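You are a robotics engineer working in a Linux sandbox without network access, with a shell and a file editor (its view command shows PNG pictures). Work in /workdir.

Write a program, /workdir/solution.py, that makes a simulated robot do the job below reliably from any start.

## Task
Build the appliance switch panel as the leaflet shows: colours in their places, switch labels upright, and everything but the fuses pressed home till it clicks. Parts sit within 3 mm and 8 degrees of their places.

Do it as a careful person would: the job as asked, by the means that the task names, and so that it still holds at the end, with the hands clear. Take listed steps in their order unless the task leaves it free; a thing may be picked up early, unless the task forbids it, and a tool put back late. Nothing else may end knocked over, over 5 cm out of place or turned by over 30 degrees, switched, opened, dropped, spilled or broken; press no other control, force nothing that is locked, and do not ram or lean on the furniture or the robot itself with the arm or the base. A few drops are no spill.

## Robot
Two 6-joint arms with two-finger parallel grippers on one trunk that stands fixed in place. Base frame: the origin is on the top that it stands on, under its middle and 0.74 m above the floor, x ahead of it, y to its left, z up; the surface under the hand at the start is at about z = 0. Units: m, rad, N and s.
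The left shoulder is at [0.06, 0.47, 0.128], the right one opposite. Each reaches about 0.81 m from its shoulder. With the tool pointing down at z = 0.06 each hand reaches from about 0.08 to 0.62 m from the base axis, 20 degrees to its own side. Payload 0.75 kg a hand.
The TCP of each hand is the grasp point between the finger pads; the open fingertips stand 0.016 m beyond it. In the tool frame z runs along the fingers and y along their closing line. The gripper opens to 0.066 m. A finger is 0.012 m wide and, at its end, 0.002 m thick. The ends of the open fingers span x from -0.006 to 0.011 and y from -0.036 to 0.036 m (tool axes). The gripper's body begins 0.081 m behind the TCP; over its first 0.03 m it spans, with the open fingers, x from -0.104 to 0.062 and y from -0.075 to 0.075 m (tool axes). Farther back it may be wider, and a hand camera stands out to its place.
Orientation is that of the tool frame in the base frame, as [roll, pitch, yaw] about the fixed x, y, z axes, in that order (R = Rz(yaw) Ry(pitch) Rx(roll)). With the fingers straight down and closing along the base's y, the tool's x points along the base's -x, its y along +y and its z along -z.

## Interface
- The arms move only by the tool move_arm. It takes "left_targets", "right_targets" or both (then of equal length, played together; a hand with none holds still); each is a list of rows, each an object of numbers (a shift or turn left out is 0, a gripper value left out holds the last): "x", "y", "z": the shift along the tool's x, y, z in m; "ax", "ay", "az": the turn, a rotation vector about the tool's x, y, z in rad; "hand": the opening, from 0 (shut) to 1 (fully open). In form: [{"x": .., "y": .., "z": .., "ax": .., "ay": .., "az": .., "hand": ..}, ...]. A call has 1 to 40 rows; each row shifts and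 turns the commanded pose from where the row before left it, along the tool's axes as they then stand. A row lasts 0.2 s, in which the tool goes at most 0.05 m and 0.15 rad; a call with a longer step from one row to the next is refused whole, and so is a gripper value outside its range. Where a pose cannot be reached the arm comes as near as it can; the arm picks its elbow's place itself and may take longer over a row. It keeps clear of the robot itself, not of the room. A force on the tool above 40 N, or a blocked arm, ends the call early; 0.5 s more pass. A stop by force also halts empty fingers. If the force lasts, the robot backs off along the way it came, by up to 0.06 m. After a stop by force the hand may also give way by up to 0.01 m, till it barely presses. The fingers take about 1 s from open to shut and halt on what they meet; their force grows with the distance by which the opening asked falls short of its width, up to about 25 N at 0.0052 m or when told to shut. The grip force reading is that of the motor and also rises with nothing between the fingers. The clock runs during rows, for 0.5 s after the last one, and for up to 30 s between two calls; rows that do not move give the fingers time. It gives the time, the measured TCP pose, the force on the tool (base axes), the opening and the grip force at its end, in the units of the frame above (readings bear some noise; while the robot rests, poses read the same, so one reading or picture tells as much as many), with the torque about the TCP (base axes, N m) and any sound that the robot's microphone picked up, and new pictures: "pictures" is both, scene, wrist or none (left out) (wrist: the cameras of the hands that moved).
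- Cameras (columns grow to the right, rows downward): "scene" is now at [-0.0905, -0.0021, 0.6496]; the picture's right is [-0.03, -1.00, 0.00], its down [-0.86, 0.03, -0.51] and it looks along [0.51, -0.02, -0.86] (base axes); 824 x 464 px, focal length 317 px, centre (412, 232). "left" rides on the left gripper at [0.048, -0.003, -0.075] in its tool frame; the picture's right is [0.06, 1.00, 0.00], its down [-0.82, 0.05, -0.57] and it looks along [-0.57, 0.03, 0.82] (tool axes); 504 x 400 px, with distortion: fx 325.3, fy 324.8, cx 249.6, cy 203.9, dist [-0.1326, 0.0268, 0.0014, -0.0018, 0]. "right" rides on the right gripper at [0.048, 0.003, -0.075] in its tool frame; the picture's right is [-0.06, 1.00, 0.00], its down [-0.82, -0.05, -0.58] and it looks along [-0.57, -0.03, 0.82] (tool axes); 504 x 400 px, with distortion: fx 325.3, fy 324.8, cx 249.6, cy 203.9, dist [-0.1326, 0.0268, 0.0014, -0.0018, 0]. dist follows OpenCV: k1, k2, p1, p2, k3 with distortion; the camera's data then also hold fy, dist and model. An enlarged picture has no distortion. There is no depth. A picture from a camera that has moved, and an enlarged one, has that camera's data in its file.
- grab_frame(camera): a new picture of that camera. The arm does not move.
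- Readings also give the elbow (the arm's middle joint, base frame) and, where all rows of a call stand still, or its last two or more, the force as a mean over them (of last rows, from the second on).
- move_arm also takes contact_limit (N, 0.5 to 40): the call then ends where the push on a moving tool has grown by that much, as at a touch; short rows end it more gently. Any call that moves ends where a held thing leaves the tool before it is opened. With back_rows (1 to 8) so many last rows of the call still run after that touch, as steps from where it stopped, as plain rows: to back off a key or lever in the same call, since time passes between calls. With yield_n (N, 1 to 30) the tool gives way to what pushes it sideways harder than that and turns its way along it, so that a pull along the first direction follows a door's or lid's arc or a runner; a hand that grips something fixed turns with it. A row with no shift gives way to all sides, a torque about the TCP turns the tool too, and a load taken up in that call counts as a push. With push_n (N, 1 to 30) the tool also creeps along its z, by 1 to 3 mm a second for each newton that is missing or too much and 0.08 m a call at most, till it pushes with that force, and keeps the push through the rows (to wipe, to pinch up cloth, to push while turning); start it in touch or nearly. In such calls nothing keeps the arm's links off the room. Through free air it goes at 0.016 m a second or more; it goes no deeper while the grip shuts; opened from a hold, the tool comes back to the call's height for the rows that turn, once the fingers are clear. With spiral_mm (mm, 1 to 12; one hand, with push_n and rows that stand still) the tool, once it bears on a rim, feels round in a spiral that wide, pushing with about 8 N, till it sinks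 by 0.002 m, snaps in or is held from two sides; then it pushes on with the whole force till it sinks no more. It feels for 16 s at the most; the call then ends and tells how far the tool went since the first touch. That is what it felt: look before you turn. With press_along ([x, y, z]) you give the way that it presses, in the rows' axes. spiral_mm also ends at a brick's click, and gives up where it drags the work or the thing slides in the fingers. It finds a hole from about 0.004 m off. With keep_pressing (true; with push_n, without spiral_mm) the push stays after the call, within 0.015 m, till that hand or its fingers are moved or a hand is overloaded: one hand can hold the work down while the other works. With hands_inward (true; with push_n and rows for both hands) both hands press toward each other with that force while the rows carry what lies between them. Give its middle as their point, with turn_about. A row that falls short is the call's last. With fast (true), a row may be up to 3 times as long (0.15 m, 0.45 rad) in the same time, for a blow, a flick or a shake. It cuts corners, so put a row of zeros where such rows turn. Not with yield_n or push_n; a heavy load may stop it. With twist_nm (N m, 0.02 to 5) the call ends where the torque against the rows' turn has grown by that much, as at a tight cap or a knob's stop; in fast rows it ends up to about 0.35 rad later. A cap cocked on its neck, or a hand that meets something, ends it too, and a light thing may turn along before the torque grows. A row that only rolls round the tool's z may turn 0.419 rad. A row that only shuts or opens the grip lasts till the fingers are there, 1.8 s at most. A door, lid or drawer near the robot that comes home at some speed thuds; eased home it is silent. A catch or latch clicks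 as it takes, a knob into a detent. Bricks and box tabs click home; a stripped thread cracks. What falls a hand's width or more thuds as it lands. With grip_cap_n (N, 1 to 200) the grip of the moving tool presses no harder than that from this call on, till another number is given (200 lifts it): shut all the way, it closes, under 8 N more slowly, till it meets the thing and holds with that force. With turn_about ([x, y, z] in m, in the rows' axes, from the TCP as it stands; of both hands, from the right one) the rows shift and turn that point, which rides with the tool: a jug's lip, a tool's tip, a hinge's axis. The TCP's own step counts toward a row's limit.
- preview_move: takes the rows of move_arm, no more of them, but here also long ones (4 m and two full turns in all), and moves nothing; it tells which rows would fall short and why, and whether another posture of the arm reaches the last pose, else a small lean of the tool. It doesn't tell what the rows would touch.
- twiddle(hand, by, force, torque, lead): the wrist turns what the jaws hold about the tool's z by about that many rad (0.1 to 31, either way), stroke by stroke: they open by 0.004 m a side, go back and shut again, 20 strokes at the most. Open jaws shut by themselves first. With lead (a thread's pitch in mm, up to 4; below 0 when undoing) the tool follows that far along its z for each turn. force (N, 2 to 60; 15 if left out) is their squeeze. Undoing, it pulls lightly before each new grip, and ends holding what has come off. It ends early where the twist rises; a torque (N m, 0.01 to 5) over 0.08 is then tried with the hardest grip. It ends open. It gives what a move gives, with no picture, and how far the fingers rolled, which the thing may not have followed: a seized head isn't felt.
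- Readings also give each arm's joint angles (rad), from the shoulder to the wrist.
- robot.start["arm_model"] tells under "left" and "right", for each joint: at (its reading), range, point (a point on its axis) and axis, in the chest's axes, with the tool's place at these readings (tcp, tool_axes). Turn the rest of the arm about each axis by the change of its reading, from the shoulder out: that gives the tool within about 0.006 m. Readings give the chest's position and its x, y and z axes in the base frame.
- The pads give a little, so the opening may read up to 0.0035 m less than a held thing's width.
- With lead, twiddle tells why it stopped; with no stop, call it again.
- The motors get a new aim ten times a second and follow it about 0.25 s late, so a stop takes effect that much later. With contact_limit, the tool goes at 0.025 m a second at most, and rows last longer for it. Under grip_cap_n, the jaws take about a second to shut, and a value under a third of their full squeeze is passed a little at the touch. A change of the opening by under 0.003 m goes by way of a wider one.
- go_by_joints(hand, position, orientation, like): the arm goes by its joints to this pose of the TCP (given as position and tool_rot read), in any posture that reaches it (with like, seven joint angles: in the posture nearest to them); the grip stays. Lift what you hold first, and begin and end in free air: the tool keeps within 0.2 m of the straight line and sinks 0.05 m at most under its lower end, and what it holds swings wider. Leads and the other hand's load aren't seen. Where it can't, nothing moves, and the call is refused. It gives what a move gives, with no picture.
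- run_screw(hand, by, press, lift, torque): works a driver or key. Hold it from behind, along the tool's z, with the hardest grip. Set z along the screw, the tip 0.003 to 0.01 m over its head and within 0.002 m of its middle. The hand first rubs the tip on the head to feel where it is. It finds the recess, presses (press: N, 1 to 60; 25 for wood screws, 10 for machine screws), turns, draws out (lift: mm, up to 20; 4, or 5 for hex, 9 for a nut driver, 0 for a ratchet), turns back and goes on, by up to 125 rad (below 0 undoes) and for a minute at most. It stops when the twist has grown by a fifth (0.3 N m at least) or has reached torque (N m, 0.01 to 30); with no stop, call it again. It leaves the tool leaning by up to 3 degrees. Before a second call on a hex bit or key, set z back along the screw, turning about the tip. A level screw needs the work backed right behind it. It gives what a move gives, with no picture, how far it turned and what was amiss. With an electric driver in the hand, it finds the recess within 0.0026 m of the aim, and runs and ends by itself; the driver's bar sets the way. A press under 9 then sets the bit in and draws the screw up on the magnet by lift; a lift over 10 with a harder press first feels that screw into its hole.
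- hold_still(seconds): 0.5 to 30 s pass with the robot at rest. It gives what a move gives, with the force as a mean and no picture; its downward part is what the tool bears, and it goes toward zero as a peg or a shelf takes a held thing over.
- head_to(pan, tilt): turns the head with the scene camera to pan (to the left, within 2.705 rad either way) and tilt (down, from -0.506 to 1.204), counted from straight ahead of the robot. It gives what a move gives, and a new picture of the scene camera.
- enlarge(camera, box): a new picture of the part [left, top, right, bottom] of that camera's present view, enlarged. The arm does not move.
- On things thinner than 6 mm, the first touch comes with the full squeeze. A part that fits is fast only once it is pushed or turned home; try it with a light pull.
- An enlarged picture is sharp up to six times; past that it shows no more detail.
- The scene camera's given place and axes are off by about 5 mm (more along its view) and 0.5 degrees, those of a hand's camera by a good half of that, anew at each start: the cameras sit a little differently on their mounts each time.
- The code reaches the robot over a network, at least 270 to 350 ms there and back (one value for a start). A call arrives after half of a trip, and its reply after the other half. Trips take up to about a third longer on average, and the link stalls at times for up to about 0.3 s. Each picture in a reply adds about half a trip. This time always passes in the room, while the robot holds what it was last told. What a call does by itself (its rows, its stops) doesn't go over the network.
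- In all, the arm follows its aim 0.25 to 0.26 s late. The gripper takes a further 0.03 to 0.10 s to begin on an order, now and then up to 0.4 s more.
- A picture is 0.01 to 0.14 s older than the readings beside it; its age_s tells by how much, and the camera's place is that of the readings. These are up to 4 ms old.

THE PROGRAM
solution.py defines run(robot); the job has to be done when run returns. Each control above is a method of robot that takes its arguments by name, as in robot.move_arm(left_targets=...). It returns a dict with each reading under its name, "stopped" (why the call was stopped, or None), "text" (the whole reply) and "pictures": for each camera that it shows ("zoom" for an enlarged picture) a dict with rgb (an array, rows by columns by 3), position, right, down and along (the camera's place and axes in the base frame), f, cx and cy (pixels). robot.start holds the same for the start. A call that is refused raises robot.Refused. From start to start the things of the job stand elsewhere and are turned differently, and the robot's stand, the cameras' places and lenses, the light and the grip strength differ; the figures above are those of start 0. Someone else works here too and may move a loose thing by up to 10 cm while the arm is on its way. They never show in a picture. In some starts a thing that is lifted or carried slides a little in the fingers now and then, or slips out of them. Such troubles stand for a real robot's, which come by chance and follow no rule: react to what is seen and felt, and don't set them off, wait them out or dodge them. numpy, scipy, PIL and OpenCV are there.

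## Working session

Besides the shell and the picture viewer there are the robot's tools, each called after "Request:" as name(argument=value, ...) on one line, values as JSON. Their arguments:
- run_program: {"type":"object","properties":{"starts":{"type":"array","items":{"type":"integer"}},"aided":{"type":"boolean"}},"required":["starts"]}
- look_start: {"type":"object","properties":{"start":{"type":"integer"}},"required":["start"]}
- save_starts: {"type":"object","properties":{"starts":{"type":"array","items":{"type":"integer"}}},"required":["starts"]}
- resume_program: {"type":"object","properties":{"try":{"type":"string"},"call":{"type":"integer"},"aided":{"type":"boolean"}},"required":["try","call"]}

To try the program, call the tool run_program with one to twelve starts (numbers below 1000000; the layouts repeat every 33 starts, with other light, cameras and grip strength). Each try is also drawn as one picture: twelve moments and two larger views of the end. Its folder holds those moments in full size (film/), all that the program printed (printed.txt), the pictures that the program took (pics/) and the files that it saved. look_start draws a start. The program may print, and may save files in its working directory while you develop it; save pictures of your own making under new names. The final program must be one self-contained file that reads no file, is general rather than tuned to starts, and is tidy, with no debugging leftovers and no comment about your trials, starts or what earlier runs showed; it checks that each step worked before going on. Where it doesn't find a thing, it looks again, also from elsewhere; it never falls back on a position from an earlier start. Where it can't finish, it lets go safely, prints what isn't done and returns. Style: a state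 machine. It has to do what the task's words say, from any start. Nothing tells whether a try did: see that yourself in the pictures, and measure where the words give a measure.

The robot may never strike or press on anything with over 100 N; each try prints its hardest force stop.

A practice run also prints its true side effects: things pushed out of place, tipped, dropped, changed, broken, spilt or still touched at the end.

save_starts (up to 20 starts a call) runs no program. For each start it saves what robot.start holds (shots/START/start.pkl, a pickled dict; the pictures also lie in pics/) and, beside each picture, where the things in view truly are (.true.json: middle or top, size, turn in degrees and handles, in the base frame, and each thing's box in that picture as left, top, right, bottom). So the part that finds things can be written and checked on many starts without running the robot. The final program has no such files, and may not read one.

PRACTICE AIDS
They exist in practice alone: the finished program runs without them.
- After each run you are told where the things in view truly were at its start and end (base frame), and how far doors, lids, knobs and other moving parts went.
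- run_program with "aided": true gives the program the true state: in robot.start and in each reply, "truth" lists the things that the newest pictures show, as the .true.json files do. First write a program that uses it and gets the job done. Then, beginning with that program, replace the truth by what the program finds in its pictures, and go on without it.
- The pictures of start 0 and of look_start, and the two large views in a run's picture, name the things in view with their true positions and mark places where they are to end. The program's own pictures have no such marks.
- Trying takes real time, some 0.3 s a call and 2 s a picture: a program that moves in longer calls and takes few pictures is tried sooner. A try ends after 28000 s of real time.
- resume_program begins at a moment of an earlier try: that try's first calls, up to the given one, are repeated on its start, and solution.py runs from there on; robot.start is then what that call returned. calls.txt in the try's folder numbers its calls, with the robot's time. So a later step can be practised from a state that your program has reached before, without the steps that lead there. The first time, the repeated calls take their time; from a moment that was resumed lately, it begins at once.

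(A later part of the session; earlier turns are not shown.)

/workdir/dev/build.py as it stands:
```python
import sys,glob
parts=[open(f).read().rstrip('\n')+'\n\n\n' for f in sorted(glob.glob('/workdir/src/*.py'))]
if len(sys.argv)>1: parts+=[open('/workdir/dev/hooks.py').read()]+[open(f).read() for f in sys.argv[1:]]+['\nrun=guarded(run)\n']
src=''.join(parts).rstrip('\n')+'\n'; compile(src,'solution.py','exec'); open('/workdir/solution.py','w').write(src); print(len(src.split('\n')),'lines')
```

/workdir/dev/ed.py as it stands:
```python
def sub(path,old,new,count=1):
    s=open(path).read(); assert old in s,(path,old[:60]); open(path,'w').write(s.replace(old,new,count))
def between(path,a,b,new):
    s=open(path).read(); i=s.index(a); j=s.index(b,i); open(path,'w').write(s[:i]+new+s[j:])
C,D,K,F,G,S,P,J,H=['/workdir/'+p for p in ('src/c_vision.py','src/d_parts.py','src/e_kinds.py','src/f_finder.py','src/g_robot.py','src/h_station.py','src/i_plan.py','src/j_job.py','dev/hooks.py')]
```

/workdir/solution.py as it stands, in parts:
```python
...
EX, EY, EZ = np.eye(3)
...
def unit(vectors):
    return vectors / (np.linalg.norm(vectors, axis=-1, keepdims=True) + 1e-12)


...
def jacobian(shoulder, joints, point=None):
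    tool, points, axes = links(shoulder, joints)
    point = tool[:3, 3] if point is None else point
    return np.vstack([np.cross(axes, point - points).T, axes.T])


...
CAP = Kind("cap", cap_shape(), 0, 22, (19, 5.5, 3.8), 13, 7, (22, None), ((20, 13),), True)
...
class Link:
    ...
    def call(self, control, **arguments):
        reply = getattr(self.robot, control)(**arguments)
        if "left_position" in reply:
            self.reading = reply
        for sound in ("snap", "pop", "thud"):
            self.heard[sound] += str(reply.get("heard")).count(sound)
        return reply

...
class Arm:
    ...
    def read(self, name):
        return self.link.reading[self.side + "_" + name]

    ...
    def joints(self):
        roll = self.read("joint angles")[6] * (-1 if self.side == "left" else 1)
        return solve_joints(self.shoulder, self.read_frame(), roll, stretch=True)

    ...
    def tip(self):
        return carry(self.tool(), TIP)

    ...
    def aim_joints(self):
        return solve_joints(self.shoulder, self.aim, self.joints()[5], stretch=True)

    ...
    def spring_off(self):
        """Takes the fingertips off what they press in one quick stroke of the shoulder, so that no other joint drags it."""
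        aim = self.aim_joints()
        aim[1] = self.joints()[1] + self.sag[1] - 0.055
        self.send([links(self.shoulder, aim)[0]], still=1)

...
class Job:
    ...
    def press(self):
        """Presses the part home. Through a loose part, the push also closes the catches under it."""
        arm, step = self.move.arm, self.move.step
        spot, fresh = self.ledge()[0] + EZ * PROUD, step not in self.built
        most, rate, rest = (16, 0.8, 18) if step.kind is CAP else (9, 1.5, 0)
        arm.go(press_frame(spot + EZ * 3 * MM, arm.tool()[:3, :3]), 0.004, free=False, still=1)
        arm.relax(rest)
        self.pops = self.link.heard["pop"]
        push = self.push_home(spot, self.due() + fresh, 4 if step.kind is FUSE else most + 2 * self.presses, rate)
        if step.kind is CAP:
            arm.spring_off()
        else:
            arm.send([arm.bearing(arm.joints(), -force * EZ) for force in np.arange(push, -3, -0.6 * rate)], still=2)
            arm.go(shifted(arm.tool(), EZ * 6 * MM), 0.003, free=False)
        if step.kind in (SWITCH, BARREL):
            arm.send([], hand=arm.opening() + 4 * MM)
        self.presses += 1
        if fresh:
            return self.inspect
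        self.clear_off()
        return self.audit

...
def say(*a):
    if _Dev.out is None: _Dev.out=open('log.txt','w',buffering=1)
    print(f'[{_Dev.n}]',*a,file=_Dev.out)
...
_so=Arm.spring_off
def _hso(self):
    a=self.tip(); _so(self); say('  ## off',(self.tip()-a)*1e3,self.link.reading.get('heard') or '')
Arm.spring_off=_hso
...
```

```bash
cd /workdir && ls runs | tail -5; grep -E "##|ramp" runs/033*/log.txt | cut -c1-900 | head -30; cat dev/jt.py
```

```text
031_start50
031_start51
031_start52
032_start35
033_start35
[7]   ## relaxed -0.2,0.7,-0.5|0.0/0.0  1.3,-1.6,2.2|-0.1/-0.2
[11]   ## still row 1.3,-1.6,2.2|-0.1/0.1  1.1,-0.8,1.7|-0.1/0.0  1.1,-0.8,1.7|-0.1/0.0
[20]   ## 1N up -1.0,0.5,-0.3|-0.1/0.2  -1.2,1.4,-1.1|-0.1/0.2  -1.6,2.8,-2.0|-0.1/-0.0  -1.6,3.1,-2.3|-0.1/0.2  -0.6,1.8,-0.0|-0.1/0.1  -0.8,2.4,-0.5|-0.1/0.1  -0.7,2.7,-0.8|-0.1/0.1  -0.7,2.9,-1.1|-0.2/-0.0
[29]   ## 1N down slowly 1.3,4.8,-2.2|-0.1/0.2  1.2,5.5,-2.6|-0.1/0.2  0.9,6.2,-3.1|-0.1/0.0  1.0,6.5,-3.4|-0.1/0.1  2.2,4.4,-0.6|-0.2/-0.0  1.0,6.5,-3.4|-0.1/-0.3  0.9,6.2,-3.1|-0.1/-0.2  1.2,5.5,-2.6|-0.1/-0.2
[48]   ramp 1.1,-0.7,6.3/1,1 0.7,-0.7,6.3/-1,0 0.8,-0.7,6.2/-2,0 0.8,-0.5,5.7/1,2 -0.1,-0.8,1.5/-4,-1 -0.1,-0.8,1.4/-1,1 -0.2,-0.7,1.1/-0,1 0.3,-0.7,-0.0/2,3 0.7,-0.8,1.9/-4,-1 0.8,-0.9,1.6/-3,0 0.7,-0.8,1.4/-1,1 0.0,0.2,0.2/-2,0 0.1,-0.0,-0.0/-2,1 0.1,-0.1,-0.0/-3,2 0.1,-0.1,-0.1/-2,3 0.1,-0.3,-0.1/-1,5 0.2,-0.3,-0.2/-0,7 0.4,-0.4,-0.3/2,9 0.3,-0.4,-0.3/-1,9 0.3,-0.5,-1.3/1,10*snap
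[48]   ## push cap 45 l tilt 1 elb 1.21 owed 1 steps 18 S1P0 push 12.6
[56]   ## after snap 24.0,8.9,-1.5|-9.1/-0.1  24.5,8.1,-0.2|-9.1/-0.1  24.8,7.9,-0.3|-9.0/0.4  24.0,9.1,-1.8|-9.0/0.5  23.7,9.6,-2.0|-9.0/0.4  23.5,10.1,-2.2|-9.0/0.2  23.5,10.1,-2.2|-9.0/0.1  23.4,10.2,-2.2|-9.0/0.3
[57]   ## off [-2.5 -3.  14.2] 
[70]   ramp -0.4,-1.3,5.4/1,-0 -1.1,-1.4,6.8/-4,-1 -1.1,-1.4,6.5/3,1 -1.0,-1.2,5.4/1,1 -2.7,-1.1,0.7/-6,-0 -2.6,-1.1,0.6/-4,1 -2.3,-1.5,-0.9/3,9*snap
[70]   ## push cap -45 l tilt 9 elb 0.94 owed 1 steps 5 S1P0 push 3.0
[78]   ## after snap 16.0,3.7,-1.7|-1.4/-0.9  16.0,3.7,-1.7|-1.4/-0.7  16.0,3.7,-1.7|-1.4/-0.6  16.4,3.0,-1.4|-1.4/-0.6  16.7,2.5,-1.2|-1.4/-0.6  16.7,2.5,-1.2|-1.4/-0.4  16.7,2.8,-1.5|-1.4/-0.5  16.7,2.8,-1.5|-1.4/-0.4
[79]   ## off [-0.7  0.5 14.8] 
[103]   ramp -0.7,0.7,2.6/2,0 -0.7,1.0,2.7/-2,-1 -1.3,0.8,0.5/0,1 -1.2,0.8,0.6/-4,-1 -2.1,0.2,0.7/-6,-1 -2.0,0.3,0.7/-3,0 -1.6,0.2,0.3/-1,3 -1.5,0.4,0.0/1,4 -1.7,0.3,0.1/-2,2 -1.8,0.3,0.1/0,3 -1.9,0.2,0.0/4,5 -1.9,0.2,-0.1/5,8 -1.8,0.2,-0.1/3,9 -1.6,0.1,-0.1/3,9 -1.7,0.1,0.1/-5,3 -1.7,-0.0,0.0/-3,4 -1.8,0.0,-0.1/2,8 -1.7,0.1,-1.1/2,8*snap
[103]   ## push cap 15 l tilt 1 elb 1.06 owed 1 steps 16 S1P0 push 11.8
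[111]   ## after snap 25.9,2.6,2.2|-0.9/-0.2  25.9,2.6,2.2|-0.9/-0.3  25.9,2.6,2.2|-0.9/-0.0  27.4,0.4,5.0|-0.9/-0.1  27.4,0.4,5.0|-0.9/-0.1  27.4,0.4,5.0|-0.9/-0.1  27.4,0.4,5.0|-0.9/0.1  27.4,0.4,5.0|-0.9/-0.1
[112]   ## off [ 0.2  0.3 16. ] 
[128]   ramp 0.9,-0.2,5.0/-3,-1 1.1,-0.1,4.1/0,0 0.4,-0.1,1.8/-0,0 0.1,-0.1,1.6/1,1 0.2,-0.1,1.3/-3,0 0.0,-0.1,1.3/-2,0 0.1,0.1,0.4/-5,1 0.1,0.1,0.3/-3,3 0.4,0.1,0.2/-5,2 0.3,-0.2,-0.5/3,4*snap
[128]   ## push cap -15 l tilt 2 elb 0.92 owed 1 steps 8 S1P0 push 4.6
[136]   ## after snap 9.8,2.6,2.5|-0.0/-0.2  9.8,2.6,2.5|-0.0/-0.3  9.8,2.6,2.5|-0.0/-0.1  9.8,2.6,2.5|-0.0/-0.1  9.8,2.6,2.5|-0.0/-0.2  9.8,2.6,2.5|-0.0/-0.2  9.8,2.6,2.5|-0.0/-0.2  9.8,2.6,2.5|-0.0/-0.0
[137]   ## off [ 0.5 -0.2 14.1] 
exec(open('/workdir/dev/vt.py').read())
np.set_printoptions(linewidth=200,suppress=True,precision=1,sign=' ',floatmode='fixed')
def table(run,a,b,side=None):
    L=pickle.load(open(f'/workdir/runs/{run}/log.pkl','rb')); D={d['n']:d for d in L}
    side=side or [k for k in D[b]['kw'] if 'targets' in k][0][:-8]; sh=np.array([.06,.47 if side=='left' else -.47,.128])
    fr=lambda d:pose(d[side+'_position'],Rotation.from_euler('xyz',d[side+'_tool_rot']).as_matrix())
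    A=fr(D[a]); q0=solve_joints(sh,A); a0=q0.copy(); out=[]
    for n in range(a,b+1):
        d=D[n]
        if side+'_position' not in d: continue
        if n>a:
            for r in d['kw'].get(side+'_targets',[]): A=A@pose([r.get(k,0) for k in 'xyz'],turn(np.array([r.get(k,0) for k in('ax','ay','az')])))
        q=solve_joints(sh,fr(d)); J=jacobian(sh,q); tau=J.T@np.r_[d[side+'_contact_force'],d[side+'_moment']]
        out.append((n,(solve_joints(sh,A,stretch=True)-a0)*1e3,(q-q0)*1e3,tau,d.get('heard') or '',d['time'],d[side+'_joint angles']))
    return out
if sys.argv[0].endswith('jt.py'):
    for n,da,dq,tau,h,t,ja in table(sys.argv[1],int(sys.argv[2]),int(sys.argv[3])): print(n,'%.1f'%t,'aim',da[:5],'q',dq[:5],'tau',np.array2string(tau[:5],precision=2),h)
```

```bash
cd /workdir && python3 dev/jt.py 033_start35 29 57 | cut -c1-200; python3 dev/jt.py 033_start35 63 72 | cut -c1-200; python3 dev/jt.py 033_start35 85 104 | cut -c1-200
```

```text
29 1029.9 aim [ 0.0  0.0  0.0  0.0  0.0] q [ 0.0  0.0  0.0  0.0  0.0] tau [ 0.35 -0.02 -0.25  0.17 -0.17] 
30 1031.4 aim [ 0.0  4.3  1.5  0.0 -0.0] q [ 0.1 -1.1  2.2 -0.0 -0.1] tau [ 0.48 -0.20 -0.39  0.15 -0.16] 
31 1032.9 aim [ 0.0  8.5  2.9  0.1 -0.1] q [ 0.1 -0.5  1.5 -0.0 -0.0] tau [-0.10 -0.32  0.44 -0.08  0.46] 
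32 1034.3 aim [-0.0 12.8  4.4  0.1 -0.2] q [ 0.5 -0.0  2.4 -0.0 -1.4] tau [ 0.02 -1.01 -0.87 -0.01 -0.13] 
33 1035.7 aim [-0.0 17.1  5.9  0.1 -0.3] q [-0.7  7.9  3.4  1.5  2.8] tau [-0.05 -0.21  0.83 -0.07  0.73] 
34 1037.2 aim [-0.0 19.2  6.6  0.1 -0.3] q [-0.7  8.7  2.4  1.5  4.0] tau [-0.20  0.18  0.47 -0.09  0.31] 
35 1038.6 aim [-0.0 21.3  7.3  0.1 -0.4] q [-0.6  8.6  3.6  1.5  2.9] tau [ 0.02 -0.01 -0.08  0.00  0.00] 
36 1040.0 aim [-0.0 23.4  8.0  0.1 -0.4] q [-0.5 10.7  3.8  1.5 -0.4] tau [ 0.24 -2.11 -1.82  0.05 -0.36] 
37 1041.5 aim [-1.7 17.5  1.3  1.6  1.9] q [-0.9 10.9 -3.0  1.5  6.2] tau [ 0.42 -0.24 -0.39  0.17 -0.13] 
38 1042.9 aim [-1.2 19.3  2.1  2.1  2.5] q [-1.0  9.9 -0.3  1.6  2.5] tau [ 0.01 -0.68 -0.05 -0.02  0.23] 
39 1044.4 aim [-0.5 21.0  3.0  2.7  3.3] q [-0.9 11.2 -1.9  1.5  4.7] tau [-0.48 -0.14  0.18 -0.22  0.25] 
40 1045.8 aim [  0.1  22.8   3.8   3.1   3.8] q [-0.8 11.6  1.5  6.5  4.1] tau [ 0.05 -0.03  0.59 -0.01  0.43] 
41 1047.2 aim [-2.5 24.4  4.1  0.8  3.1] q [-1.4 11.8  1.9  6.5  3.5] tau [ 0.88 -0.75  0.19  0.39  0.47] 
42 1048.6 aim [-4.3 26.1  4.4 -0.6  2.5] q [-0.6 11.8  2.0  4.5  3.4] tau [ 0.31 -1.59 -0.12  0.20  0.66] 
43 1050.0 aim [-6.0 27.7  4.8 -2.0  1.8] q [-0.7 12.1  1.7  4.5  3.3] tau [ 1.04 -1.28 -0.51  0.48  0.21] 
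44 1051.5 aim [-7.5 29.4  5.2 -3.2  1.3] q [-1.0 12.2  1.6  4.5  3.3] tau [ 0.98 -2.44 -1.07  0.41  0.37] 
45 1052.9 aim [-8.6 31.1  5.5 -4.1  0.7] q [-1.1 12.5  1.4  4.5  3.2] tau [ 0.94 -3.17 -1.87  0.40  0.13] 
46 1054.3 aim [-8.9 32.8  6.1 -4.3  0.7] q [-2.2 13.2  0.6  6.5  3.4] tau [ 1.34 -5.31 -3.58  0.56 -0.19] 
47 1055.8 aim [-9.2 34.5  6.8 -4.5  0.8] q [-2.2 11.7  3.1  6.6  0.4] tau [ 1.61 -4.48 -2.32  0.81  0.37] 
48 1057.2 aim [-9.6 36.2  7.4 -4.8  0.9] q [-1.6 13.5  3.4  4.5  0.2] tau [ 1.15 -5.37 -3.40  0.59 -0.02] snap
49 1058.5 aim [-9.6 36.2  7.4 -4.8  0.9] q [-1.6 13.5  3.4  4.5  0.2] tau [ 1.10 -5.44 -3.52  0.58 -0.10] 
50 1059.8 aim [-9.6 36.2  7.4 -4.8  0.9] q [-1.7 13.1  4.2  4.5 -1.1] tau [ 1.32 -5.40 -3.52  0.66 -0.13] 
51 1061.2 aim [-9.6 36.2  7.4 -4.8  0.9] q [-1.8 12.7  4.4  4.5 -1.0] tau [ 1.50 -3.20 -1.30  0.67  0.43] 
52 1062.5 aim [-9.6 36.2  7.4 -4.8  0.9] q [-1.8 13.5  3.1  4.4  0.5] tau [ 1.36 -2.92 -1.10  0.60  0.48] 
53 1063.8 aim [-9.6 36.2  7.4 -4.8  0.9] q [-1.9 13.8  2.6  4.4  0.7] tau [ 1.11 -3.43 -1.51  0.47  0.39] 
54 1065.2 aim [-9.6 36.2  7.4 -4.8  0.9] q [-2.1 14.1  2.1  4.4  0.9] tau [ 0.64 -2.70 -1.32  0.30  0.22] 
55 1066.5 aim [-9.6 36.2  7.4 -4.8  0.9] q [-2.1 14.1  2.1  4.4  0.9] tau [ 1.51 -3.08 -1.69  0.62  0.08] 
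56 1067.8 aim [-9.6 36.2  7.4 -4.8  0.9] q [-2.3 14.1  2.1  4.4  1.0] tau [ 1.63 -3.28 -1.47  0.67  0.35] 
57 1069.1 aim [ -9.6 -41.7   5.8  -4.6   2.0] q [ -9.3 -14.6   1.8   2.4   1.9] tau [ 0.02  0.29 -0.81  0.02 -0.83] Traceback (most recent call last):
  File "/workdir/dev/jt.py", line 17, in <module>
    for n,da,dq,tau,h,t,ja in table(sys.argv[1],int(sys.argv[2]),int(sys.argv[3])): print(n,'%.1f'%t,'aim',da[:5],'q',dq[:5],'tau',np.array2string(tau[:5],precision=2),h)
                              ~~~~~^^^^^^^^^^^^^^^^^^^^^^^^^^^^^^^^^^^^^^^^^^^^^^^
  File "/workdir/dev/jt.py", line 5, in table
    side=side or [k for k in D[b]['kw'] if 'targets' in k][0][:-8]; sh=np.array([.06,.47 if side=='left' else -.47,.128])
                 ~~~~~~~~~~~~~~~~~~~~~~~~~~~~~~~~~~~~~~~~~^^^
IndexError: list index out of range
Traceback (most recent call last):
  File "/workdir/dev/jt.py", line 17, in <module>
    for n,da,dq,tau,h,t,ja in table(sys.argv[1],int(sys.argv[2]),int(sys.argv[3])): print(n,'%.1f'%t,'aim',da[:5],'q',dq[:5],'tau',np.array2string(tau[:5],precision=2),h)
                              ~~~~~^^^^^^^^^^^^^^^^^^^^^^^^^^^^^^^^^^^^^^^^^^^^^^^
  File "/workdir/dev/jt.py", line 5, in table
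    side=side or [k for k in D[b]['kw'] if 'targets' in k][0][:-8]; sh=np.array([.06,.47 if side=='left' else -.47,.128])
                 ~~~~~~~~~~~~~~~~~~~~~~~~~~~~~~~~~~~~~~~~~^^^
IndexError: list index out of range
```

```bash
cd /workdir && ls -d runs/017* runs/014* | tr '\n' ' '; grep -h "## push cap" runs/031*/log.txt | awk '{print $8}' | sort -n | uniq -c | tr '\n' ';'; df -h /workdir | tail -1; du -sh runs
python3 - <<'E'
exec(open('/workdir/dev/ed.py').read())
sub(J,'''        if step.kind is CAP:
            arm.spring_off()''','''        if step.kind is CAP:
            self.link.call("hold_still", seconds=4)
            arm.spring_off()''')
sub(H,'''    a=self.tip(); _so(self); say('  ## off',(self.tip()-a)*1e3,self.link.reading.get('heard') or '')''','''    a=self.tip(); q=self.joints(); r=unit((a-self.shoulder)*(1,1,0)); A=np.array([r,np.cross(EZ,r),EZ]); F=np.array(self.read('mean force')); h=self.link.reading.get('heard') or ''
    d=(self.aim_joints()-q-self.sag)*1e3; tau=jacobian(self.shoulder,q).T@np.r_[F,self.read('moment')]; _so(self)
    say('  ## off wind',d[:5],'tau',(tau[3:5]*10),'F',A@F,'went',A@(self.tip()-a)*1e3,'hold:'+h if h else '',self.link.reading.get('heard') or '')''')
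E
python3 dev/build.py dev/none.py && tail -3 solution.py && cat dev/none.py && python3 -c "import solution"
```

```text
runs/014_start0 runs/014_start1 runs/014_start10 runs/014_start3 runs/017_start1 runs/017_start12 runs/017_start14 runs/017_start16 runs/017_start17 runs/017_start18 runs/017_start19 runs/017_start2 runs/017_start5 runs/017_start7 runs/017_start8 runs/017_start9      23 0;     20 1;      1 2;      4 3;      2 5;      5 6;      2 7;      6 8;      2 9;      1 10;      1 11;/dev/vda        252G  7.7G   74G  10% /
6.2G	runs
2414 lines


run=guarded(run)
```

Request:
run_program(starts=[66,69,70,71,72,73,76,77,79,81,82,84])

```text
start 66: the program ran to its end; ended at 1853 s after 686 calls; force stops 0; side effects: none; picture: runs/034_start66/film.png
truly, at the start (base frame, m): brown fuse middle [0.559, -0.363, 0.019], turned 42.0 degrees; black fuse middle [0.279, -0.433, 0.019], turned -34.0 degrees; brown fuse middle [0.329, -0.119, 0.019], turned 108.0 degrees; red fuse middle [0.541, -0.427, 0.019], turned 38.0 degrees; fuse yoke middle [0.365, 0.235, 0.018], turned -90.0 degrees; fuse cover middle [0.312, -0.305, 0.007], turned 103.0 degrees; switch yoke middle [0.285, 0.235, 0.018], turned -90.0 degrees; switch cover middle [0.549, -0.24, 0.007], turned 76.0 degrees; orange oven switch middle [0.239, 0.101, 0.02], turned 0.0 degrees; orange fuse barrel middle [0.302, 0.408, 0.021], turned -27.0 degrees; fuse cap middle [0.21, -0.103, 0.01], turned 5.0 degrees; blue fridge switch middle [0.575, 0.217, 0.02], turned 7.0 degrees; blue fuse barrel middle [0.658, 0.311, 0.021], turned -176.0 degrees; fuse cap middle [0.211, -0.407, 0.01], turned -100.0 degrees; green washer switch middle [0.369, 0.443, 0.02], turned -157.0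 degrees; green fuse barrel middle [0.082, 0.123, 0.021], turned -157.0 degrees
truly, at the end (base frame, m): brown fuse middle [0.329, -0.119, 0.019], turned 108.0 degrees; fuse cover middle [0.377, 0.0, 0.059], turned 90.0 degrees; switch cover middle [0.303, 0.0, 0.059], turned 90.0 degrees; orange oven switch middle [0.303, 0.045, 0.058], turned -90.0 degrees; orange fuse barrel middle [0.377, 0.045, 0.059], turned -75.0 degrees; fuse cap middle [0.21, -0.103, 0.01], turned 5.0 degrees; blue fridge switch middle [0.303, 0.015, 0.058], turned -90.0 degrees; blue fuse barrel middle [0.377, 0.015, 0.059], turned 135.0 degrees; fuse cap middle [0.211, -0.407, 0.01], turned -100.0 degrees; green washer switch middle [0.303, -0.015, 0.058], turned -89.0 degrees; green fuse barrel middle [0.377, -0.015, 0.059], turned 166.0 degrees; fuse cap middle [0.156, -0.152, 0.01], turned 11.0 degrees; yellow hood switch middle [0.303, -0.045, 0.058], turned -90.0 degrees; yellow fuse barrel middle [0.377, -0.045, 0.059], turned 14.0 degrees; fuse cap middle [0.477, -0.345, 0.01], turned -9.0 degrees
Not done: the brown fuse for place 3.
Not done: the black cap for place 1.
Not done: the black cap for place 4.
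Not done: the black cap for place 2.
Not done: the black cap for place 3.

start 69: the program ran to its end; ended at 2285 s after 1036 calls; force stops 0; side effects: none; picture: runs/034_start69/film.png
truly, at the start (base frame, m): brown fuse middle [0.315, -0.263, 0.019], turned 172.0 degrees; black fuse middle [0.436, -0.08, 0.019], turned 139.0 degrees; brown fuse middle [0.548, -0.301, 0.019], turned 80.0 degrees; red fuse middle [0.501, -0.273, 0.019], turned 134.0 degrees; fuse yoke middle [0.362, 0.122, 0.018], turned -91.0 degrees; fuse cover middle [0.367, -0.333, 0.007], turned 92.0 degrees; switch yoke middle [0.295, 0.148, 0.018], turned -90.0 degrees; switch cover middle [0.221, -0.38, 0.007], turned -8.0 degrees; orange oven switch middle [0.469, 0.4, 0.02], turned -84.0 degrees; orange fuse barrel middle [0.118, 0.248, 0.021], turned -101.0 degrees; fuse cap middle [0.514, -0.465, 0.01], turned -20.0 degrees; blue fridge switch middle [0.467, 0.041, 0.02], turned -83.0 degrees; blue fuse barrel middle [0.494, 0.22, 0.021], turned 145.0 degrees; fuse cap middle [0.362, -0.533, 0.01], turned 39.0 degrees; green washer switch middle [0.533, -0.049, 0.02], turned 49.0 degrees; green fuse barrel middle [0.205, 0.013, 0.021], turned -137.0 degrees
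truly, at the end (base frame, m): fuse cover middle [0.377, -0.1, 0.059], turned 90.0 degrees; switch cover middle [0.303, -0.1, 0.059], turned 90.0 degrees; orange oven switch middle [0.303, -0.055, 0.058], turned -90.0 degrees; orange fuse barrel middle [0.377, -0.055, 0.059], turned -5.0 degrees; fuse cap middle [0.377, -0.055, 0.084], turned 41.0 degrees; blue fridge switch middle [0.303, -0.085, 0.058], turned -90.0 degrees; blue fuse barrel middle [0.377, -0.085, 0.059], turned 108.0 degrees; fuse cap middle [0.377, -0.145, 0.084], turned 93.0 degrees; green washer switch middle [0.303, -0.115, 0.058], turned -90.0 degrees; green fuse barrel middle [0.377, -0.115, 0.059], turned -150.0 degrees; fuse cap middle [0.377, -0.085, 0.084], turned 150.0 degrees; yellow hood switch middle [0.303, -0.145, 0.058], turned -90.0 degrees; yellow fuse barrel middle [0.377, -0.145, 0.059], turned 111.0 degrees; fuse cap middle [0.377, -0.115, 0.084], turned -122.0 degrees
The panel is built.

start 70: the program ran to its end; ended at 1946 s after 866 calls; force stops 0; side effects: none; picture: runs/034_start70/film.png
truly, at the start (base frame, m): brown fuse middle [0.437, -0.179, 0.019], turned -142.0 degrees; black fuse middle [0.397, -0.23, 0.019], turned -107.0 degrees; brown fuse middle [0.266, -0.411, 0.019], turned -100.0 degrees; red fuse middle [0.402, -0.342, 0.019], turned -50.0 degrees; fuse yoke middle [0.247, 0.184, 0.018], turned -91.0 degrees; fuse cover middle [0.491, -0.437, 0.007], turned 72.0 degrees; switch yoke middle [0.185, 0.185, 0.018], turned -90.0 degrees; switch cover middle [0.076, -0.275, 0.007], turned 140.0 degrees; orange oven switch middle [0.342, -0.085, 0.02], turned 3.0 degrees; orange fuse barrel middle [0.388, 0.216, 0.021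], turned -96.0 degrees; fuse cap middle [0.209, -0.302, 0.01], turned 65.0 degrees; blue fridge switch middle [0.366, 0.309, 0.02], turned -76.0 degrees; blue fuse barrel middle [0.24, 0.413, 0.021], turned 14.0 degrees; fuse cap middle [0.387, -0.186, 0.01], turned -116.0 degrees; green washer switch middle [0.408, 0.028, 0.02], turned -56.0 degrees; green fuse barrel middle [0.241, 0.334, 0.021], turned -44.0 degrees
truly, at the end (base frame, m): black fuse middle [0.277, -0.035, 0.072], turned -77.0 degrees; brown fuse middle [0.277, -0.065, 0.072], turned -63.0 degrees; red fuse middle [0.277, -0.095, 0.072], turned -4.0 degrees; fuse yoke middle [0.277, -0.05, 0.056], turned -90.0 degrees; fuse cover middle [0.277, -0.05, 0.059], turned 90.0 degrees; switch yoke middle [0.203, -0.05, 0.056], turned -90.0 degrees; switch cover middle [0.203, -0.05, 0.059], turned 90.0 degrees; orange oven switch middle [0.203, -0.005, 0.058], turned -90.0 degrees; fuse cap middle [0.277, -0.065, 0.084], turned 89.0 degrees; blue fridge switch middle [0.203, -0.035, 0.058], turned -90.0 degrees; fuse cap middle [0.277, -0.095, 0.084], turned -101.0 degrees; green washer switch middle [0.203, -0.065, 0.058], turned -90.0 degrees; green fuse barrel middle [0.277, -0.065, 0.059], turned -152.0 degrees; fuse cap middle [0.277, -0.035, 0.084], turned 141.0 degrees; yellow hood switch middle [0.203, -0.095, 0.058], turned -90.0 degrees; yellow fuse barrel middle [0.277, -0.095, 0.059], turned -179.0 degrees
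The panel is built.

start 71: the program ran to its end; ended at 1111 s after 364 calls; force stops 0; side effects: none; picture: runs/034_start71/film.png
truly, at the start (base frame, m): brown fuse middle [0.185, -0.275, 0.019], turned 118.0 degrees; black fuse middle [0.147, -0.257, 0.019], turned -62.0 degrees; brown fuse middle [0.159, -0.366, 0.019], turned 130.0 degrees; red fuse middle [0.538, -0.171, 0.019], turned 78.0 degrees; fuse yoke middle [0.365, 0.135, 0.018], turned -90.0 degrees; fuse cover middle [0.192, -0.567, 0.007], turned 94.0 degrees; switch yoke middle [0.285, 0.135, 0.018], turned -90.0 degrees; switch cover middle [0.334, -0.28, 0.007], turned -34.0 degrees; orange oven switch middle [0.189, 0.265, 0.02], turned 16.0 degrees; orange fuse barrel middle [0.193, 0.054, 0.021], turned 27.0 degrees; fuse cap middle [0.074, -0.248, 0.01], turned -132.0 degrees; blue fridge switch middle [0.469, 0.028, 0.02], turned -57.0 degrees; blue fuse barrel middle [0.516, 0.109, 0.021], turned 68.0 degrees; fuse cap middle [0.29, -0.413, 0.01], turned 61.0 degrees; green washer switch middle [0.654, 0.266, 0.02], turned -51.0 degrees; green fuse barrel middle [0.123, 0.181, 0.021], turned 85.0 degrees
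truly, at the end (base frame, m): brown fuse middle [0.185, -0.275, 0.019], turned 118.0 degrees; black fuse middle [0.147, -0.257, 0.019], turned -62.0 degrees; brown fuse middle [0.159, -0.366, 0.019], turned 130.0 degrees; red fuse middle [0.538, -0.171, 0.019], turned 78.0 degrees; fuse yoke middle [0.377, -0.1, 0.056], turned -90.0 degrees; fuse cover middle [0.192, -0.567, 0.007], turned 94.0 degrees; switch yoke middle [0.303, -0.1, 0.056], turned -90.0 degrees; switch cover middle [0.334, -0.28, 0.007], turned -34.0 degrees; orange oven switch middle [0.303, -0.055, 0.058], turned -90.0 degrees; orange fuse barrel middle [0.193, 0.054, 0.021], turned 27.0 degrees; fuse cap middle [0.074, -0.248, 0.01], turned -132.0 degrees; blue fridge switch middle [0.303, -0.085, 0.058], turned -90.0 degrees; blue fuse barrel middle [0.516, 0.109, 0.021], turned 68.0 degrees; fuse cap middle [0.29, -0.413, 0.01], turned 61.0 degrees; green washer switch middle [0.695, 0.184, 0.02], turned -54.0 degrees; green fuse barrel middle [0.123, 0.181, 0.021], turned 85.0 degrees
Not done: the green switch for place 3.
Not done: the orange barrel for place 1.
Not done: the blue barrel for place 2.
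Not done: the green barrel for place 3.
Not done: the yellow barrel for place 4.
Not done: the white switch cover.
Not done: the white fuse cover.
Not done: the brown fuse for place 1.
Not done: the black fuse for place 2.
Not done: the brown fuse for place 3.
Not done: the red fuse for place 4.
Not done: the black cap for place 1.
Not done: the black cap for place 4.
Not done: the black cap for place 2.
Not done: the black cap for place 3.

start 72: the program ran to its end; ended at 2089 s after 970 calls; force stops 0; side effects: none; picture: runs/034_start72/film.png
truly, at the start (base frame, m): brown fuse middle [0.425, -0.256, 0.019], turned -175.0 degrees; black fuse middle [0.351, -0.257, 0.019], turned 74.0 degrees; brown fuse middle [0.214, -0.585, 0.019], turned -163.0 degrees; red fuse middle [0.311, -0.512, 0.019], turned -63.0 degrees; fuse yoke middle [0.315, 0.135, 0.018], turned -90.0 degrees; fuse cover middle [0.283, -0.39, 0.007], turned 83.0 degrees; switch yoke middle [0.235, 0.135, 0.018], turned -90.0 degrees; switch cover middle [0.14, -0.3, 0.007], turned 112.0 degrees; orange oven switch middle [0.498, -0.225, 0.02], turned 110.0 degrees; orange fuse barrel middle [0.424, -0.11, 0.021], turned -49.0 degrees; fuse cap middle [0.272, -0.504, 0.01], turned -96.0 degrees; blue fridge switch middle [0.108, -0.117, 0.02], turned 147.0 degrees; blue fuse barrel middle [0.26, 0.254, 0.021], turned -101.0 degrees; fuse cap middle [0.553, -0.516, 0.01], turned 40.0 degrees; green washer switch middle [0.372, 0.296, 0.02], turned 151.0 degrees; green fuse barrel middle [0.433, 0.281, 0.021], turned -93.0 degrees
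truly, at the end (base frame, m): brown fuse middle [0.327, -0.055, 0.072], turned -144.0 degrees; black fuse middle [0.327, -0.085, 0.072], turned 104.0 degrees; brown fuse middle [0.327, -0.115, 0.072], turned -75.0 degrees; red fuse middle [0.327, -0.145, 0.072], turned -11.0 degrees; fuse yoke middle [0.327, -0.1, 0.056], turned -90.0 degrees; fuse cover middle [0.327, -0.1, 0.059], turned 90.0 degrees; switch yoke middle [0.253, -0.1, 0.056], turned -90.0 degrees; switch cover middle [0.253, -0.1, 0.059], turned 90.0 degrees; orange oven switch middle [0.253, -0.055, 0.058], turned -90.0 degrees; fuse cap middle [0.327, -0.085, 0.084], turned -3.0 degrees; blue fridge switch middle [0.253, -0.085, 0.058], turned -90.0 degrees; blue fuse barrel middle [0.327, -0.085, 0.059], turned -113.0 degrees; fuse cap middle [0.327, -0.055, 0.084], turned 102.0 degrees; green washer switch middle [0.253, -0.115, 0.058], turned -90.0 degrees; green fuse barrel middle [0.327, -0.115, 0.059], turned -150.0 degrees; fuse cap middle [0.327, -0.115, 0.084], turned -157.0 degrees
The panel is built.

start 73: the program ran to its end; ended at 3222 s after 1031 calls; force stops 0; side effects: none; picture: runs/034_start73/film.png
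truly, at the start (base frame, m): brown fuse middle [0.318, -0.496, 0.019], turned -178.0 degrees; black fuse middle [0.557, -0.297, 0.019], turned 167.0 degrees; brown fuse middle [0.259, -0.385, 0.019], turned -31.0 degrees; red fuse middle [0.392, -0.179, 0.019], turned -90.0 degrees; fuse yoke middle [0.365, 0.235, 0.018], turned -90.0 degrees; fuse cover middle [0.141, -0.047, 0.007], turned -87.0 degrees; switch yoke middle [0.285, 0.235, 0.018], turned -90.0 degrees; switch cover middle [0.09, -0.307, 0.007], turned 58.0 degrees; orange oven switch middle [0.577, 0.234, 0.02], turned -114.0 degrees; orange fuse barrel middle [0.286, 0.448, 0.021], turned 35.0 degrees; fuse cap middle [0.318, -0.123, 0.01], turned 14.0 degrees; blue fridge switch middle [0.49, 0.308, 0.02], turned 60.0 degrees; blue fuse barrel middle [0.113, 0.341, 0.021], turned -159.0 degrees; fuse cap middle [0.257, -0.464, 0.01], turned -3.0 degrees; green washer switch middle [0.227, 0.094, 0.02], turned 69.0 degrees; green fuse barrel middle [0.453, 0.407, 0.021], turned 40.0 degrees
truly, at the end (base frame, m): brown fuse middle [0.377, 0.045, 0.072], turned -153.0 degrees; black fuse middle [0.377, 0.015, 0.072], turned -165.0 degrees; brown fuse middle [0.377, -0.015, 0.072], turned 0.0 degrees; red fuse middle [0.137, -0.062, 0.005], turned -17.0 degrees; fuse cover middle [0.377, 0.0, 0.059], turned -90.0 degrees; switch cover middle [0.303, 0.0, 0.059], turned 90.0 degrees; orange oven switch middle [0.303, 0.045, 0.058], turned -90.0 degrees; orange fuse barrel middle [0.377, 0.045, 0.059], turned -20.0 degrees; fuse cap middle [0.318, -0.123, 0.01], turned 14.0 degrees; blue fridge switch middle [0.303, 0.015, 0.058], turned -90.0 degrees; blue fuse barrel middle [0.377, 0.015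, 0.059], turned 38.0 degrees; fuse cap middle [0.257, -0.464, 0.01], turned -3.0 degrees; green washer switch middle [0.303, -0.015, 0.058], turned -90.0 degrees; green fuse barrel middle [0.377, -0.015, 0.059], turned -4.0 degrees; fuse cap middle [0.409, -0.45, 0.01], turned -87.0 degrees; yellow hood switch middle [0.303, -0.045, 0.058], turned -90.0 degrees
Not done: the red fuse for place 4.
Not done: the black cap for place 1.
Not done: the black cap for place 4.
Not done: the black cap for place 2.
Not done: the black cap for place 3.

start 76: the program ran to its end; ended at 2352 s after 1024 calls; force stops 0; side effects: none; picture: runs/034_start76/film.png
truly, at the start (base frame, m): brown fuse middle [0.144, -0.06, 0.019], turned 72.0 degrees; black fuse middle [0.266, -0.485, 0.019], turned 150.0 degrees; brown fuse middle [0.115, -0.185, 0.019], turned 124.0 degrees; red fuse middle [0.266, -0.405, 0.019], turned -136.0 degrees; fuse yoke middle [0.315, 0.085, 0.018], turned -90.0 degrees; fuse cover middle [0.327, -0.554, 0.007], turned -88.0 degrees; switch yoke middle [0.235, 0.085, 0.018], turned -90.0 degrees; switch cover middle [0.053, -0.321, 0.007], turned 136.0 degrees; orange oven switch middle [0.307, 0.262, 0.02], turned -79.0 degrees; orange fuse barrel middle [0.483, 0.044, 0.021], turned -177.0 degrees; fuse cap middle [0.408, -0.225, 0.01], turned -155.0 degrees; blue fridge switch middle [0.137, 0.258, 0.02], turned -16.0 degrees; blue fuse barrel middle [0.436, -0.037, 0.021], turned 169.0 degrees; fuse cap middle [0.445, -0.558, 0.01], turned -153.0 degrees; green washer switch middle [0.268, 0.321, 0.02], turned -148.0 degrees; green fuse barrel middle [0.51, 0.253, 0.021], turned -8.0 degrees
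truly, at the end (base frame, m): fuse cover middle [0.327, -0.15, 0.059], turned 90.0 degrees; switch cover middle [0.253, -0.15, 0.059], turned 90.0 degrees; orange oven switch middle [0.253, -0.105, 0.058], turned -90.0 degrees; orange fuse barrel middle [0.327, -0.105, 0.059], turned 166.0 degrees; fuse cap middle [0.327, -0.165, 0.084], turned 165.0 degrees; blue fridge switch middle [0.253, -0.135, 0.058], turned -90.0 degrees; blue fuse barrel middle [0.327, -0.135, 0.059], turned 178.0 degrees; fuse cap middle [0.327, -0.105, 0.084], turned -78.0 degrees; green washer switch middle [0.253, -0.165, 0.058], turned -90.0 degrees; green fuse barrel middle [0.327, -0.165, 0.059], turned -74.0 degrees; fuse cap middle [0.327, -0.195, 0.084], turned -101.0 degrees; yellow hood switch middle [0.253, -0.195, 0.058], turned -90.0 degrees; yellow fuse barrel middle [0.327, -0.195, 0.059], turned -105.0 degrees; fuse cap middle [0.327, -0.135, 0.084], turned -157.0 degrees
The panel is built.

start 77: the program ran to its end; ended at 2148 s after 992 calls; force stops 0; side effects: none; picture: runs/034_start77/film.png
truly, at the start (base frame, m): brown fuse middle [0.226, -0.248, 0.019], turned 155.0 degrees; black fuse middle [0.306, -0.506, 0.019], turned -111.0 degrees; brown fuse middle [0.227, -0.305, 0.019], turned 166.0 degrees; red fuse middle [0.36, -0.203, 0.019], turned 88.0 degrees; fuse yoke middle [0.265, 0.135, 0.018], turned -90.0 degrees; fuse cover middle [0.476, -0.34, 0.007], turned 88.0 degrees; switch yoke middle [0.185, 0.135, 0.018], turned -90.0 degrees; switch cover middle [0.038, -0.182, 0.007], turned 21.0 degrees; orange oven switch middle [0.314, 0.343, 0.02], turned -56.0 degrees; orange fuse barrel middle [0.343, 0.144,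 0.021], turned 57.0 degrees; fuse cap middle [0.203, -0.6, 0.01], turned -6.0 degrees; blue fridge switch middle [0.354, -0.063, 0.02], turned -176.0 degrees; blue fuse barrel middle [0.458, 0.309, 0.021], turned 84.0 degrees; fuse cap middle [0.177, -0.291, 0.01], turned -54.0 degrees; green washer switch middle [0.346, 0.035, 0.02], turned -125.0 degrees; green fuse barrel middle [0.153, 0.297, 0.021], turned 2.0 degrees
truly, at the end (base frame, m): black fuse middle [0.277, -0.085, 0.072], turned -44.0 degrees; brown fuse middle [0.277, -0.055, 0.072], turned -176.0 degrees; red fuse middle [0.277, -0.145, 0.072], turned 103.0 degrees; fuse yoke middle [0.277, -0.1, 0.056], turned -90.0 degrees; fuse cover middle [0.277, -0.1, 0.059], turned 90.0 degrees; switch yoke middle [0.203, -0.1, 0.056], turned -90.0 degrees; switch cover middle [0.203, -0.1, 0.059], turned 90.0 degrees; orange oven switch middle [0.203, -0.055, 0.058], turned -90.0 degrees; orange fuse barrel middle [0.277, -0.055, 0.059], turned 33.0 degrees; fuse cap middle [0.277, -0.085, 0.084], turned 123.0 degrees; blue fridge switch middle [0.203, -0.085, 0.058], turned -90.0 degrees; blue fuse barrel middle [0.277, -0.085, 0.059], turned 31.0 degrees; fuse cap middle [0.277, -0.145, 0.084], turned -53.0 degrees; green washer switch middle [0.203, -0.115, 0.058], turned -90.0 degrees; green fuse barrel middle [0.277, -0.115, 0.059], turned 75.0 degrees; fuse cap middle [0.277, -0.115, 0.084], turned 111.0 degrees
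The panel is built.

start 79: the program ran to its end; ended at 2000 s after 882 calls; force stops 0; side effects: none; picture: runs/034_start79/film.png
truly, at the start (base frame, m): brown fuse middle [0.343, -0.003, 0.019], turned 62.0 degrees; black fuse middle [0.405, -0.332, 0.019], turned -44.0 degrees; brown fuse middle [0.235, -0.128, 0.019], turned -96.0 degrees; red fuse middle [0.4, -0.161, 0.019], turned 157.0 degrees; fuse yoke middle [0.265, 0.235, 0.018], turned -90.0 degrees; fuse cover middle [0.329, -0.491, 0.007], turned 30.0 degrees; switch yoke middle [0.185, 0.235, 0.018], turned -90.0 degrees; switch cover middle [0.129, -0.316, 0.007], turned -8.0 degrees; orange oven switch middle [0.088, 0.048, 0.02], turned 112.0 degrees; orange fuse barrel middle [0.39, 0.205, 0.021], turned -128.0 degrees; fuse cap middle [0.138, -0.105, 0.01], turned 59.0 degrees; blue fridge switch middle [0.414, -0.06, 0.02], turned -73.0 degrees; blue fuse barrel middle [0.384, 0.364, 0.021], turned -16.0 degrees; fuse cap middle [0.07, -0.129, 0.01], turned 49.0 degrees; green washer switch middle [0.253, 0.347, 0.02], turned 122.0 degrees; green fuse barrel middle [0.217, 0.48, 0.021], turned 162.0 degrees
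truly, at the end (base frame, m): brown fuse middle [0.277, -0.015, 0.072], turned -91.0 degrees; fuse cover middle [0.277, 0.0, 0.059], turned 90.0 degrees; switch cover middle [0.203, 0.0, 0.059], turned -90.0 degrees; orange oven switch middle [0.203, 0.045, 0.058], turned -90.0 degrees; orange fuse barrel middle [0.277, 0.045, 0.059], turned -147.0 degrees; fuse cap middle [0.277, -0.015, 0.084], turned 105.0 degrees; blue fridge switch middle [0.203, 0.015, 0.058], turned -90.0 degrees; blue fuse barrel middle [0.277, 0.015, 0.059], turned -58.0 degrees; fuse cap middle [0.277, 0.045, 0.084], turned 79.0 degrees; green washer switch middle [0.203, -0.015, 0.058], turned -90.0 degrees; green fuse barrel middle [0.277, -0.015, 0.059], turned -147.0 degrees; fuse cap middle [0.277, 0.015, 0.084], turned -168.0 degrees; yellow hood switch middle [0.203, -0.045, 0.058], turned -90.0 degrees; yellow fuse barrel middle [0.277, -0.045, 0.059], turned 178.0 degrees; fuse cap middle [0.277, -0.045, 0.084], turned 5.0 degrees; cable clip box middle [0.63, -0.56, 0.025], turned -98.0 degrees
The panel is built.

start 81: the program ran to its end; ended at 1298 s after 405 calls; force stops 0; side effects: none; picture: runs/034_start81/film.png
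truly, at the start (base frame, m): brown fuse middle [0.488, -0.233, 0.019], turned -167.0 degrees; black fuse middle [0.243, -0.253, 0.019], turned -38.0 degrees; brown fuse middle [0.34, -0.171, 0.019], turned -122.0 degrees; red fuse middle [0.454, -0.019, 0.019], turned 129.0 degrees; fuse yoke middle [0.315, 0.185, 0.018], turned -90.0 degrees; fuse cover middle [0.588, -0.366, 0.007], turned 116.0 degrees; switch yoke middle [0.235, 0.185, 0.018], turned -90.0 degrees; switch cover middle [0.102, -0.163, 0.007], turned 79.0 degrees; orange oven switch middle [0.491, 0.156, 0.02], turned 112.0 degrees; orange fuse barrel middle [0.295, 0.333, 0.021], turned -69.0 degrees; fuse cap middle [0.277, -0.347, 0.01], turned -66.0 degrees; blue fridge switch middle [0.293, -0.272, 0.02], turned 8.0 degrees; blue fuse barrel middle [0.272, 0.447, 0.021], turned -49.0 degrees; fuse cap middle [0.193, -0.309, 0.01], turned 61.0 degrees; green washer switch middle [0.227, 0.36, 0.02], turned -124.0 degrees; green fuse barrel middle [0.462, 0.34, 0.021], turned -79.0 degrees
truly, at the end (base frame, m): brown fuse middle [0.488, -0.233, 0.019], turned -167.0 degrees; black fuse middle [0.243, -0.253, 0.019], turned -38.0 degrees; brown fuse middle [0.34, -0.171, 0.019], turned -122.0 degrees; red fuse middle [0.454, -0.019, 0.019], turned 129.0 degrees; fuse yoke middle [0.327, -0.05, 0.056], turned -90.0 degrees; fuse cover middle [0.588, -0.366, 0.007], turned 116.0 degrees; switch yoke middle [0.253, -0.05, 0.056], turned -90.0 degrees; switch cover middle [0.102, -0.163, 0.007], turned 79.0 degrees; orange oven switch middle [0.253, -0.005, 0.058], turned -90.0 degrees; orange fuse barrel middle [0.295, 0.333, 0.021], turned -69.0 degrees; fuse cap middle [0.277, -0.347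, 0.01], turned -66.0 degrees; blue fridge switch middle [0.253, -0.035, 0.058], turned -90.0 degrees; blue fuse barrel middle [0.272, 0.447, 0.021], turned -49.0 degrees; fuse cap middle [0.193, -0.309, 0.01], turned 61.0 degrees; green washer switch middle [0.253, -0.065, 0.058], turned -90.0 degrees; green fuse barrel middle [0.462, 0.34, 0.021], turned -79.0 degrees
Not done: the yellow switch for place 4.
Not done: the orange barrel for place 1.
Not done: the blue barrel for place 2.
Not done: the green barrel for place 3.
Not done: the yellow barrel for place 4.
Not done: the white switch cover.
Not done: the white fuse cover.
Not done: the brown fuse for place 1.
Not done: the black fuse for place 2.
Not done: the brown fuse for place 3.
Not done: the red fuse for place 4.
Not done: the black cap for place 1.
Not done: the black cap for place 4.
Not done: the black cap for place 2.
Not done: the black cap for place 3.

start 82: the program ran to its end; ended at 1938 s after 867 calls; force stops 0; side effects: none; picture: runs/034_start82/film.png
truly, at the start (base frame, m): brown fuse middle [0.388, -0.404, 0.019], turned -95.0 degrees; black fuse middle [0.44, -0.177, 0.019], turned -66.0 degrees; brown fuse middle [0.489, -0.187, 0.019], turned -69.0 degrees; red fuse middle [0.549, -0.194, 0.019], turned 117.0 degrees; fuse yoke middle [0.365, 0.135, 0.018], turned -90.0 degrees; fuse cover middle [0.341, -0.57, 0.007], turned -25.0 degrees; switch yoke middle [0.285, 0.135, 0.018], turned -90.0 degrees; switch cover middle [0.176, -0.296, 0.007], turned 143.0 degrees; orange oven switch middle [0.197, 0.318, 0.02], turned 145.0 degrees; orange fuse barrel middle [0.522, 0.159, 0.021], turned 157.0 degrees; fuse cap middle [0.331, -0.468, 0.01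], turned 24.0 degrees; blue fridge switch middle [0.451, -0.106, 0.02], turned 35.0 degrees; blue fuse barrel middle [0.279, 0.4, 0.021], turned -172.0 degrees; fuse cap middle [0.305, -0.239, 0.01], turned 45.0 degrees; green washer switch middle [0.452, -0.049, 0.02], turned -131.0 degrees; green fuse barrel middle [0.587, 0.186, 0.021], turned -18.0 degrees
truly, at the end (base frame, m): fuse cover middle [0.377, -0.1, 0.059], turned 90.0 degrees; switch cover middle [0.303, -0.1, 0.059], turned 90.0 degrees; orange oven switch middle [0.303, -0.055, 0.058], turned -89.0 degrees; fuse cap middle [0.377, -0.055, 0.084], turned 67.0 degrees; blue fridge switch middle [0.303, -0.085, 0.058], turned -90.0 degrees; fuse cap middle [0.377, -0.115, 0.084], turned 51.0 degrees; green washer switch middle [0.303, -0.115, 0.058], turned -90.0 degrees; fuse cap middle [0.377, -0.085, 0.084], turned -88.0 degrees; yellow hood switch middle [0.303, -0.145, 0.058], turned -90.0 degrees; yellow fuse barrel middle [0.377, -0.145, 0.059], turned -148.0 degrees; fuse cap middle [0.377, -0.145, 0.084], turned 126.0 degrees
The panel is built.

start 84: the program ran to its end; ended at 5946 s after 1578 calls; force stops 0; side effects: none; picture: runs/034_start84/film.png
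truly, at the start (base frame, m): brown fuse middle [0.448, -0.454, 0.019], turned 29.0 degrees; black fuse middle [0.387, -0.135, 0.019], turned -156.0 degrees; brown fuse middle [0.242, -0.03, 0.019], turned 135.0 degrees; red fuse middle [0.521, -0.036, 0.019], turned 83.0 degrees; fuse yoke middle [0.365, 0.235, 0.018], turned -90.0 degrees; fuse cover middle [0.214, -0.391, 0.007], turned 21.0 degrees; switch yoke middle [0.285, 0.235, 0.018], turned -90.0 degrees; switch cover middle [0.104, -0.209, 0.007], turned 55.0 degrees; orange oven switch middle [0.568, 0.406, 0.02], turned -10.0 degrees; orange fuse barrel middle [0.473, 0.308, 0.021], turned -93.0 degrees; fuse cap middle [0.512, -0.107, 0.01], turned -169.0 degrees; blue fridge switch middle [0.231, 0.437, 0.02], turned -170.0 degrees; blue fuse barrel middle [0.317, 0.452, 0.021], turned -60.0 degrees; fuse cap middle [0.39, -0.271, 0.01], turned 127.0 degrees; green washer switch middle [0.482, 0.245, 0.02], turned -115.0 degrees; green fuse barrel middle [0.524, 0.319, 0.021], turned 175.0 degrees
truly, at the end (base frame, m): brown fuse middle [0.377, 0.045, 0.072], turned 95.0 degrees; black fuse middle [0.377, 0.015, 0.072], turned -165.0 degrees; brown fuse middle [0.242, -0.03, 0.019], turned 135.0 degrees; red fuse middle [0.377, -0.045, 0.072], turned 95.0 degrees; fuse cover middle [0.377, 0.0, 0.059], turned -90.0 degrees; switch cover middle [0.303, 0.0, 0.059], turned 90.0 degrees; orange oven switch middle [0.303, 0.045, 0.058], turned -90.0 degrees; orange fuse barrel middle [0.377, 0.045, 0.059], turned -133.0 degrees; fuse cap middle [0.512, -0.107, 0.01], turned -169.0 degrees; blue fridge switch middle [0.303, 0.015, 0.058], turned -90.0 degrees; blue fuse barrel middle [0.377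, 0.015, 0.059], turned -122.0 degrees; fuse cap middle [0.39, -0.271, 0.01], turned 127.0 degrees; green washer switch middle [0.303, -0.015, 0.058], turned -90.0 degrees; green fuse barrel middle [0.377, -0.015, 0.059], turned 134.0 degrees; fuse cap middle [0.353, -0.422, 0.01], turned -27.0 degrees; yellow hood switch middle [0.303, -0.045, 0.058], turned -90.0 degrees
Not done: the brown fuse for place 3.
Not done: the black cap for place 1.
Not done: the black cap for place 4.
Not done: the black cap for place 2.
Not done: the black cap for place 3.
```

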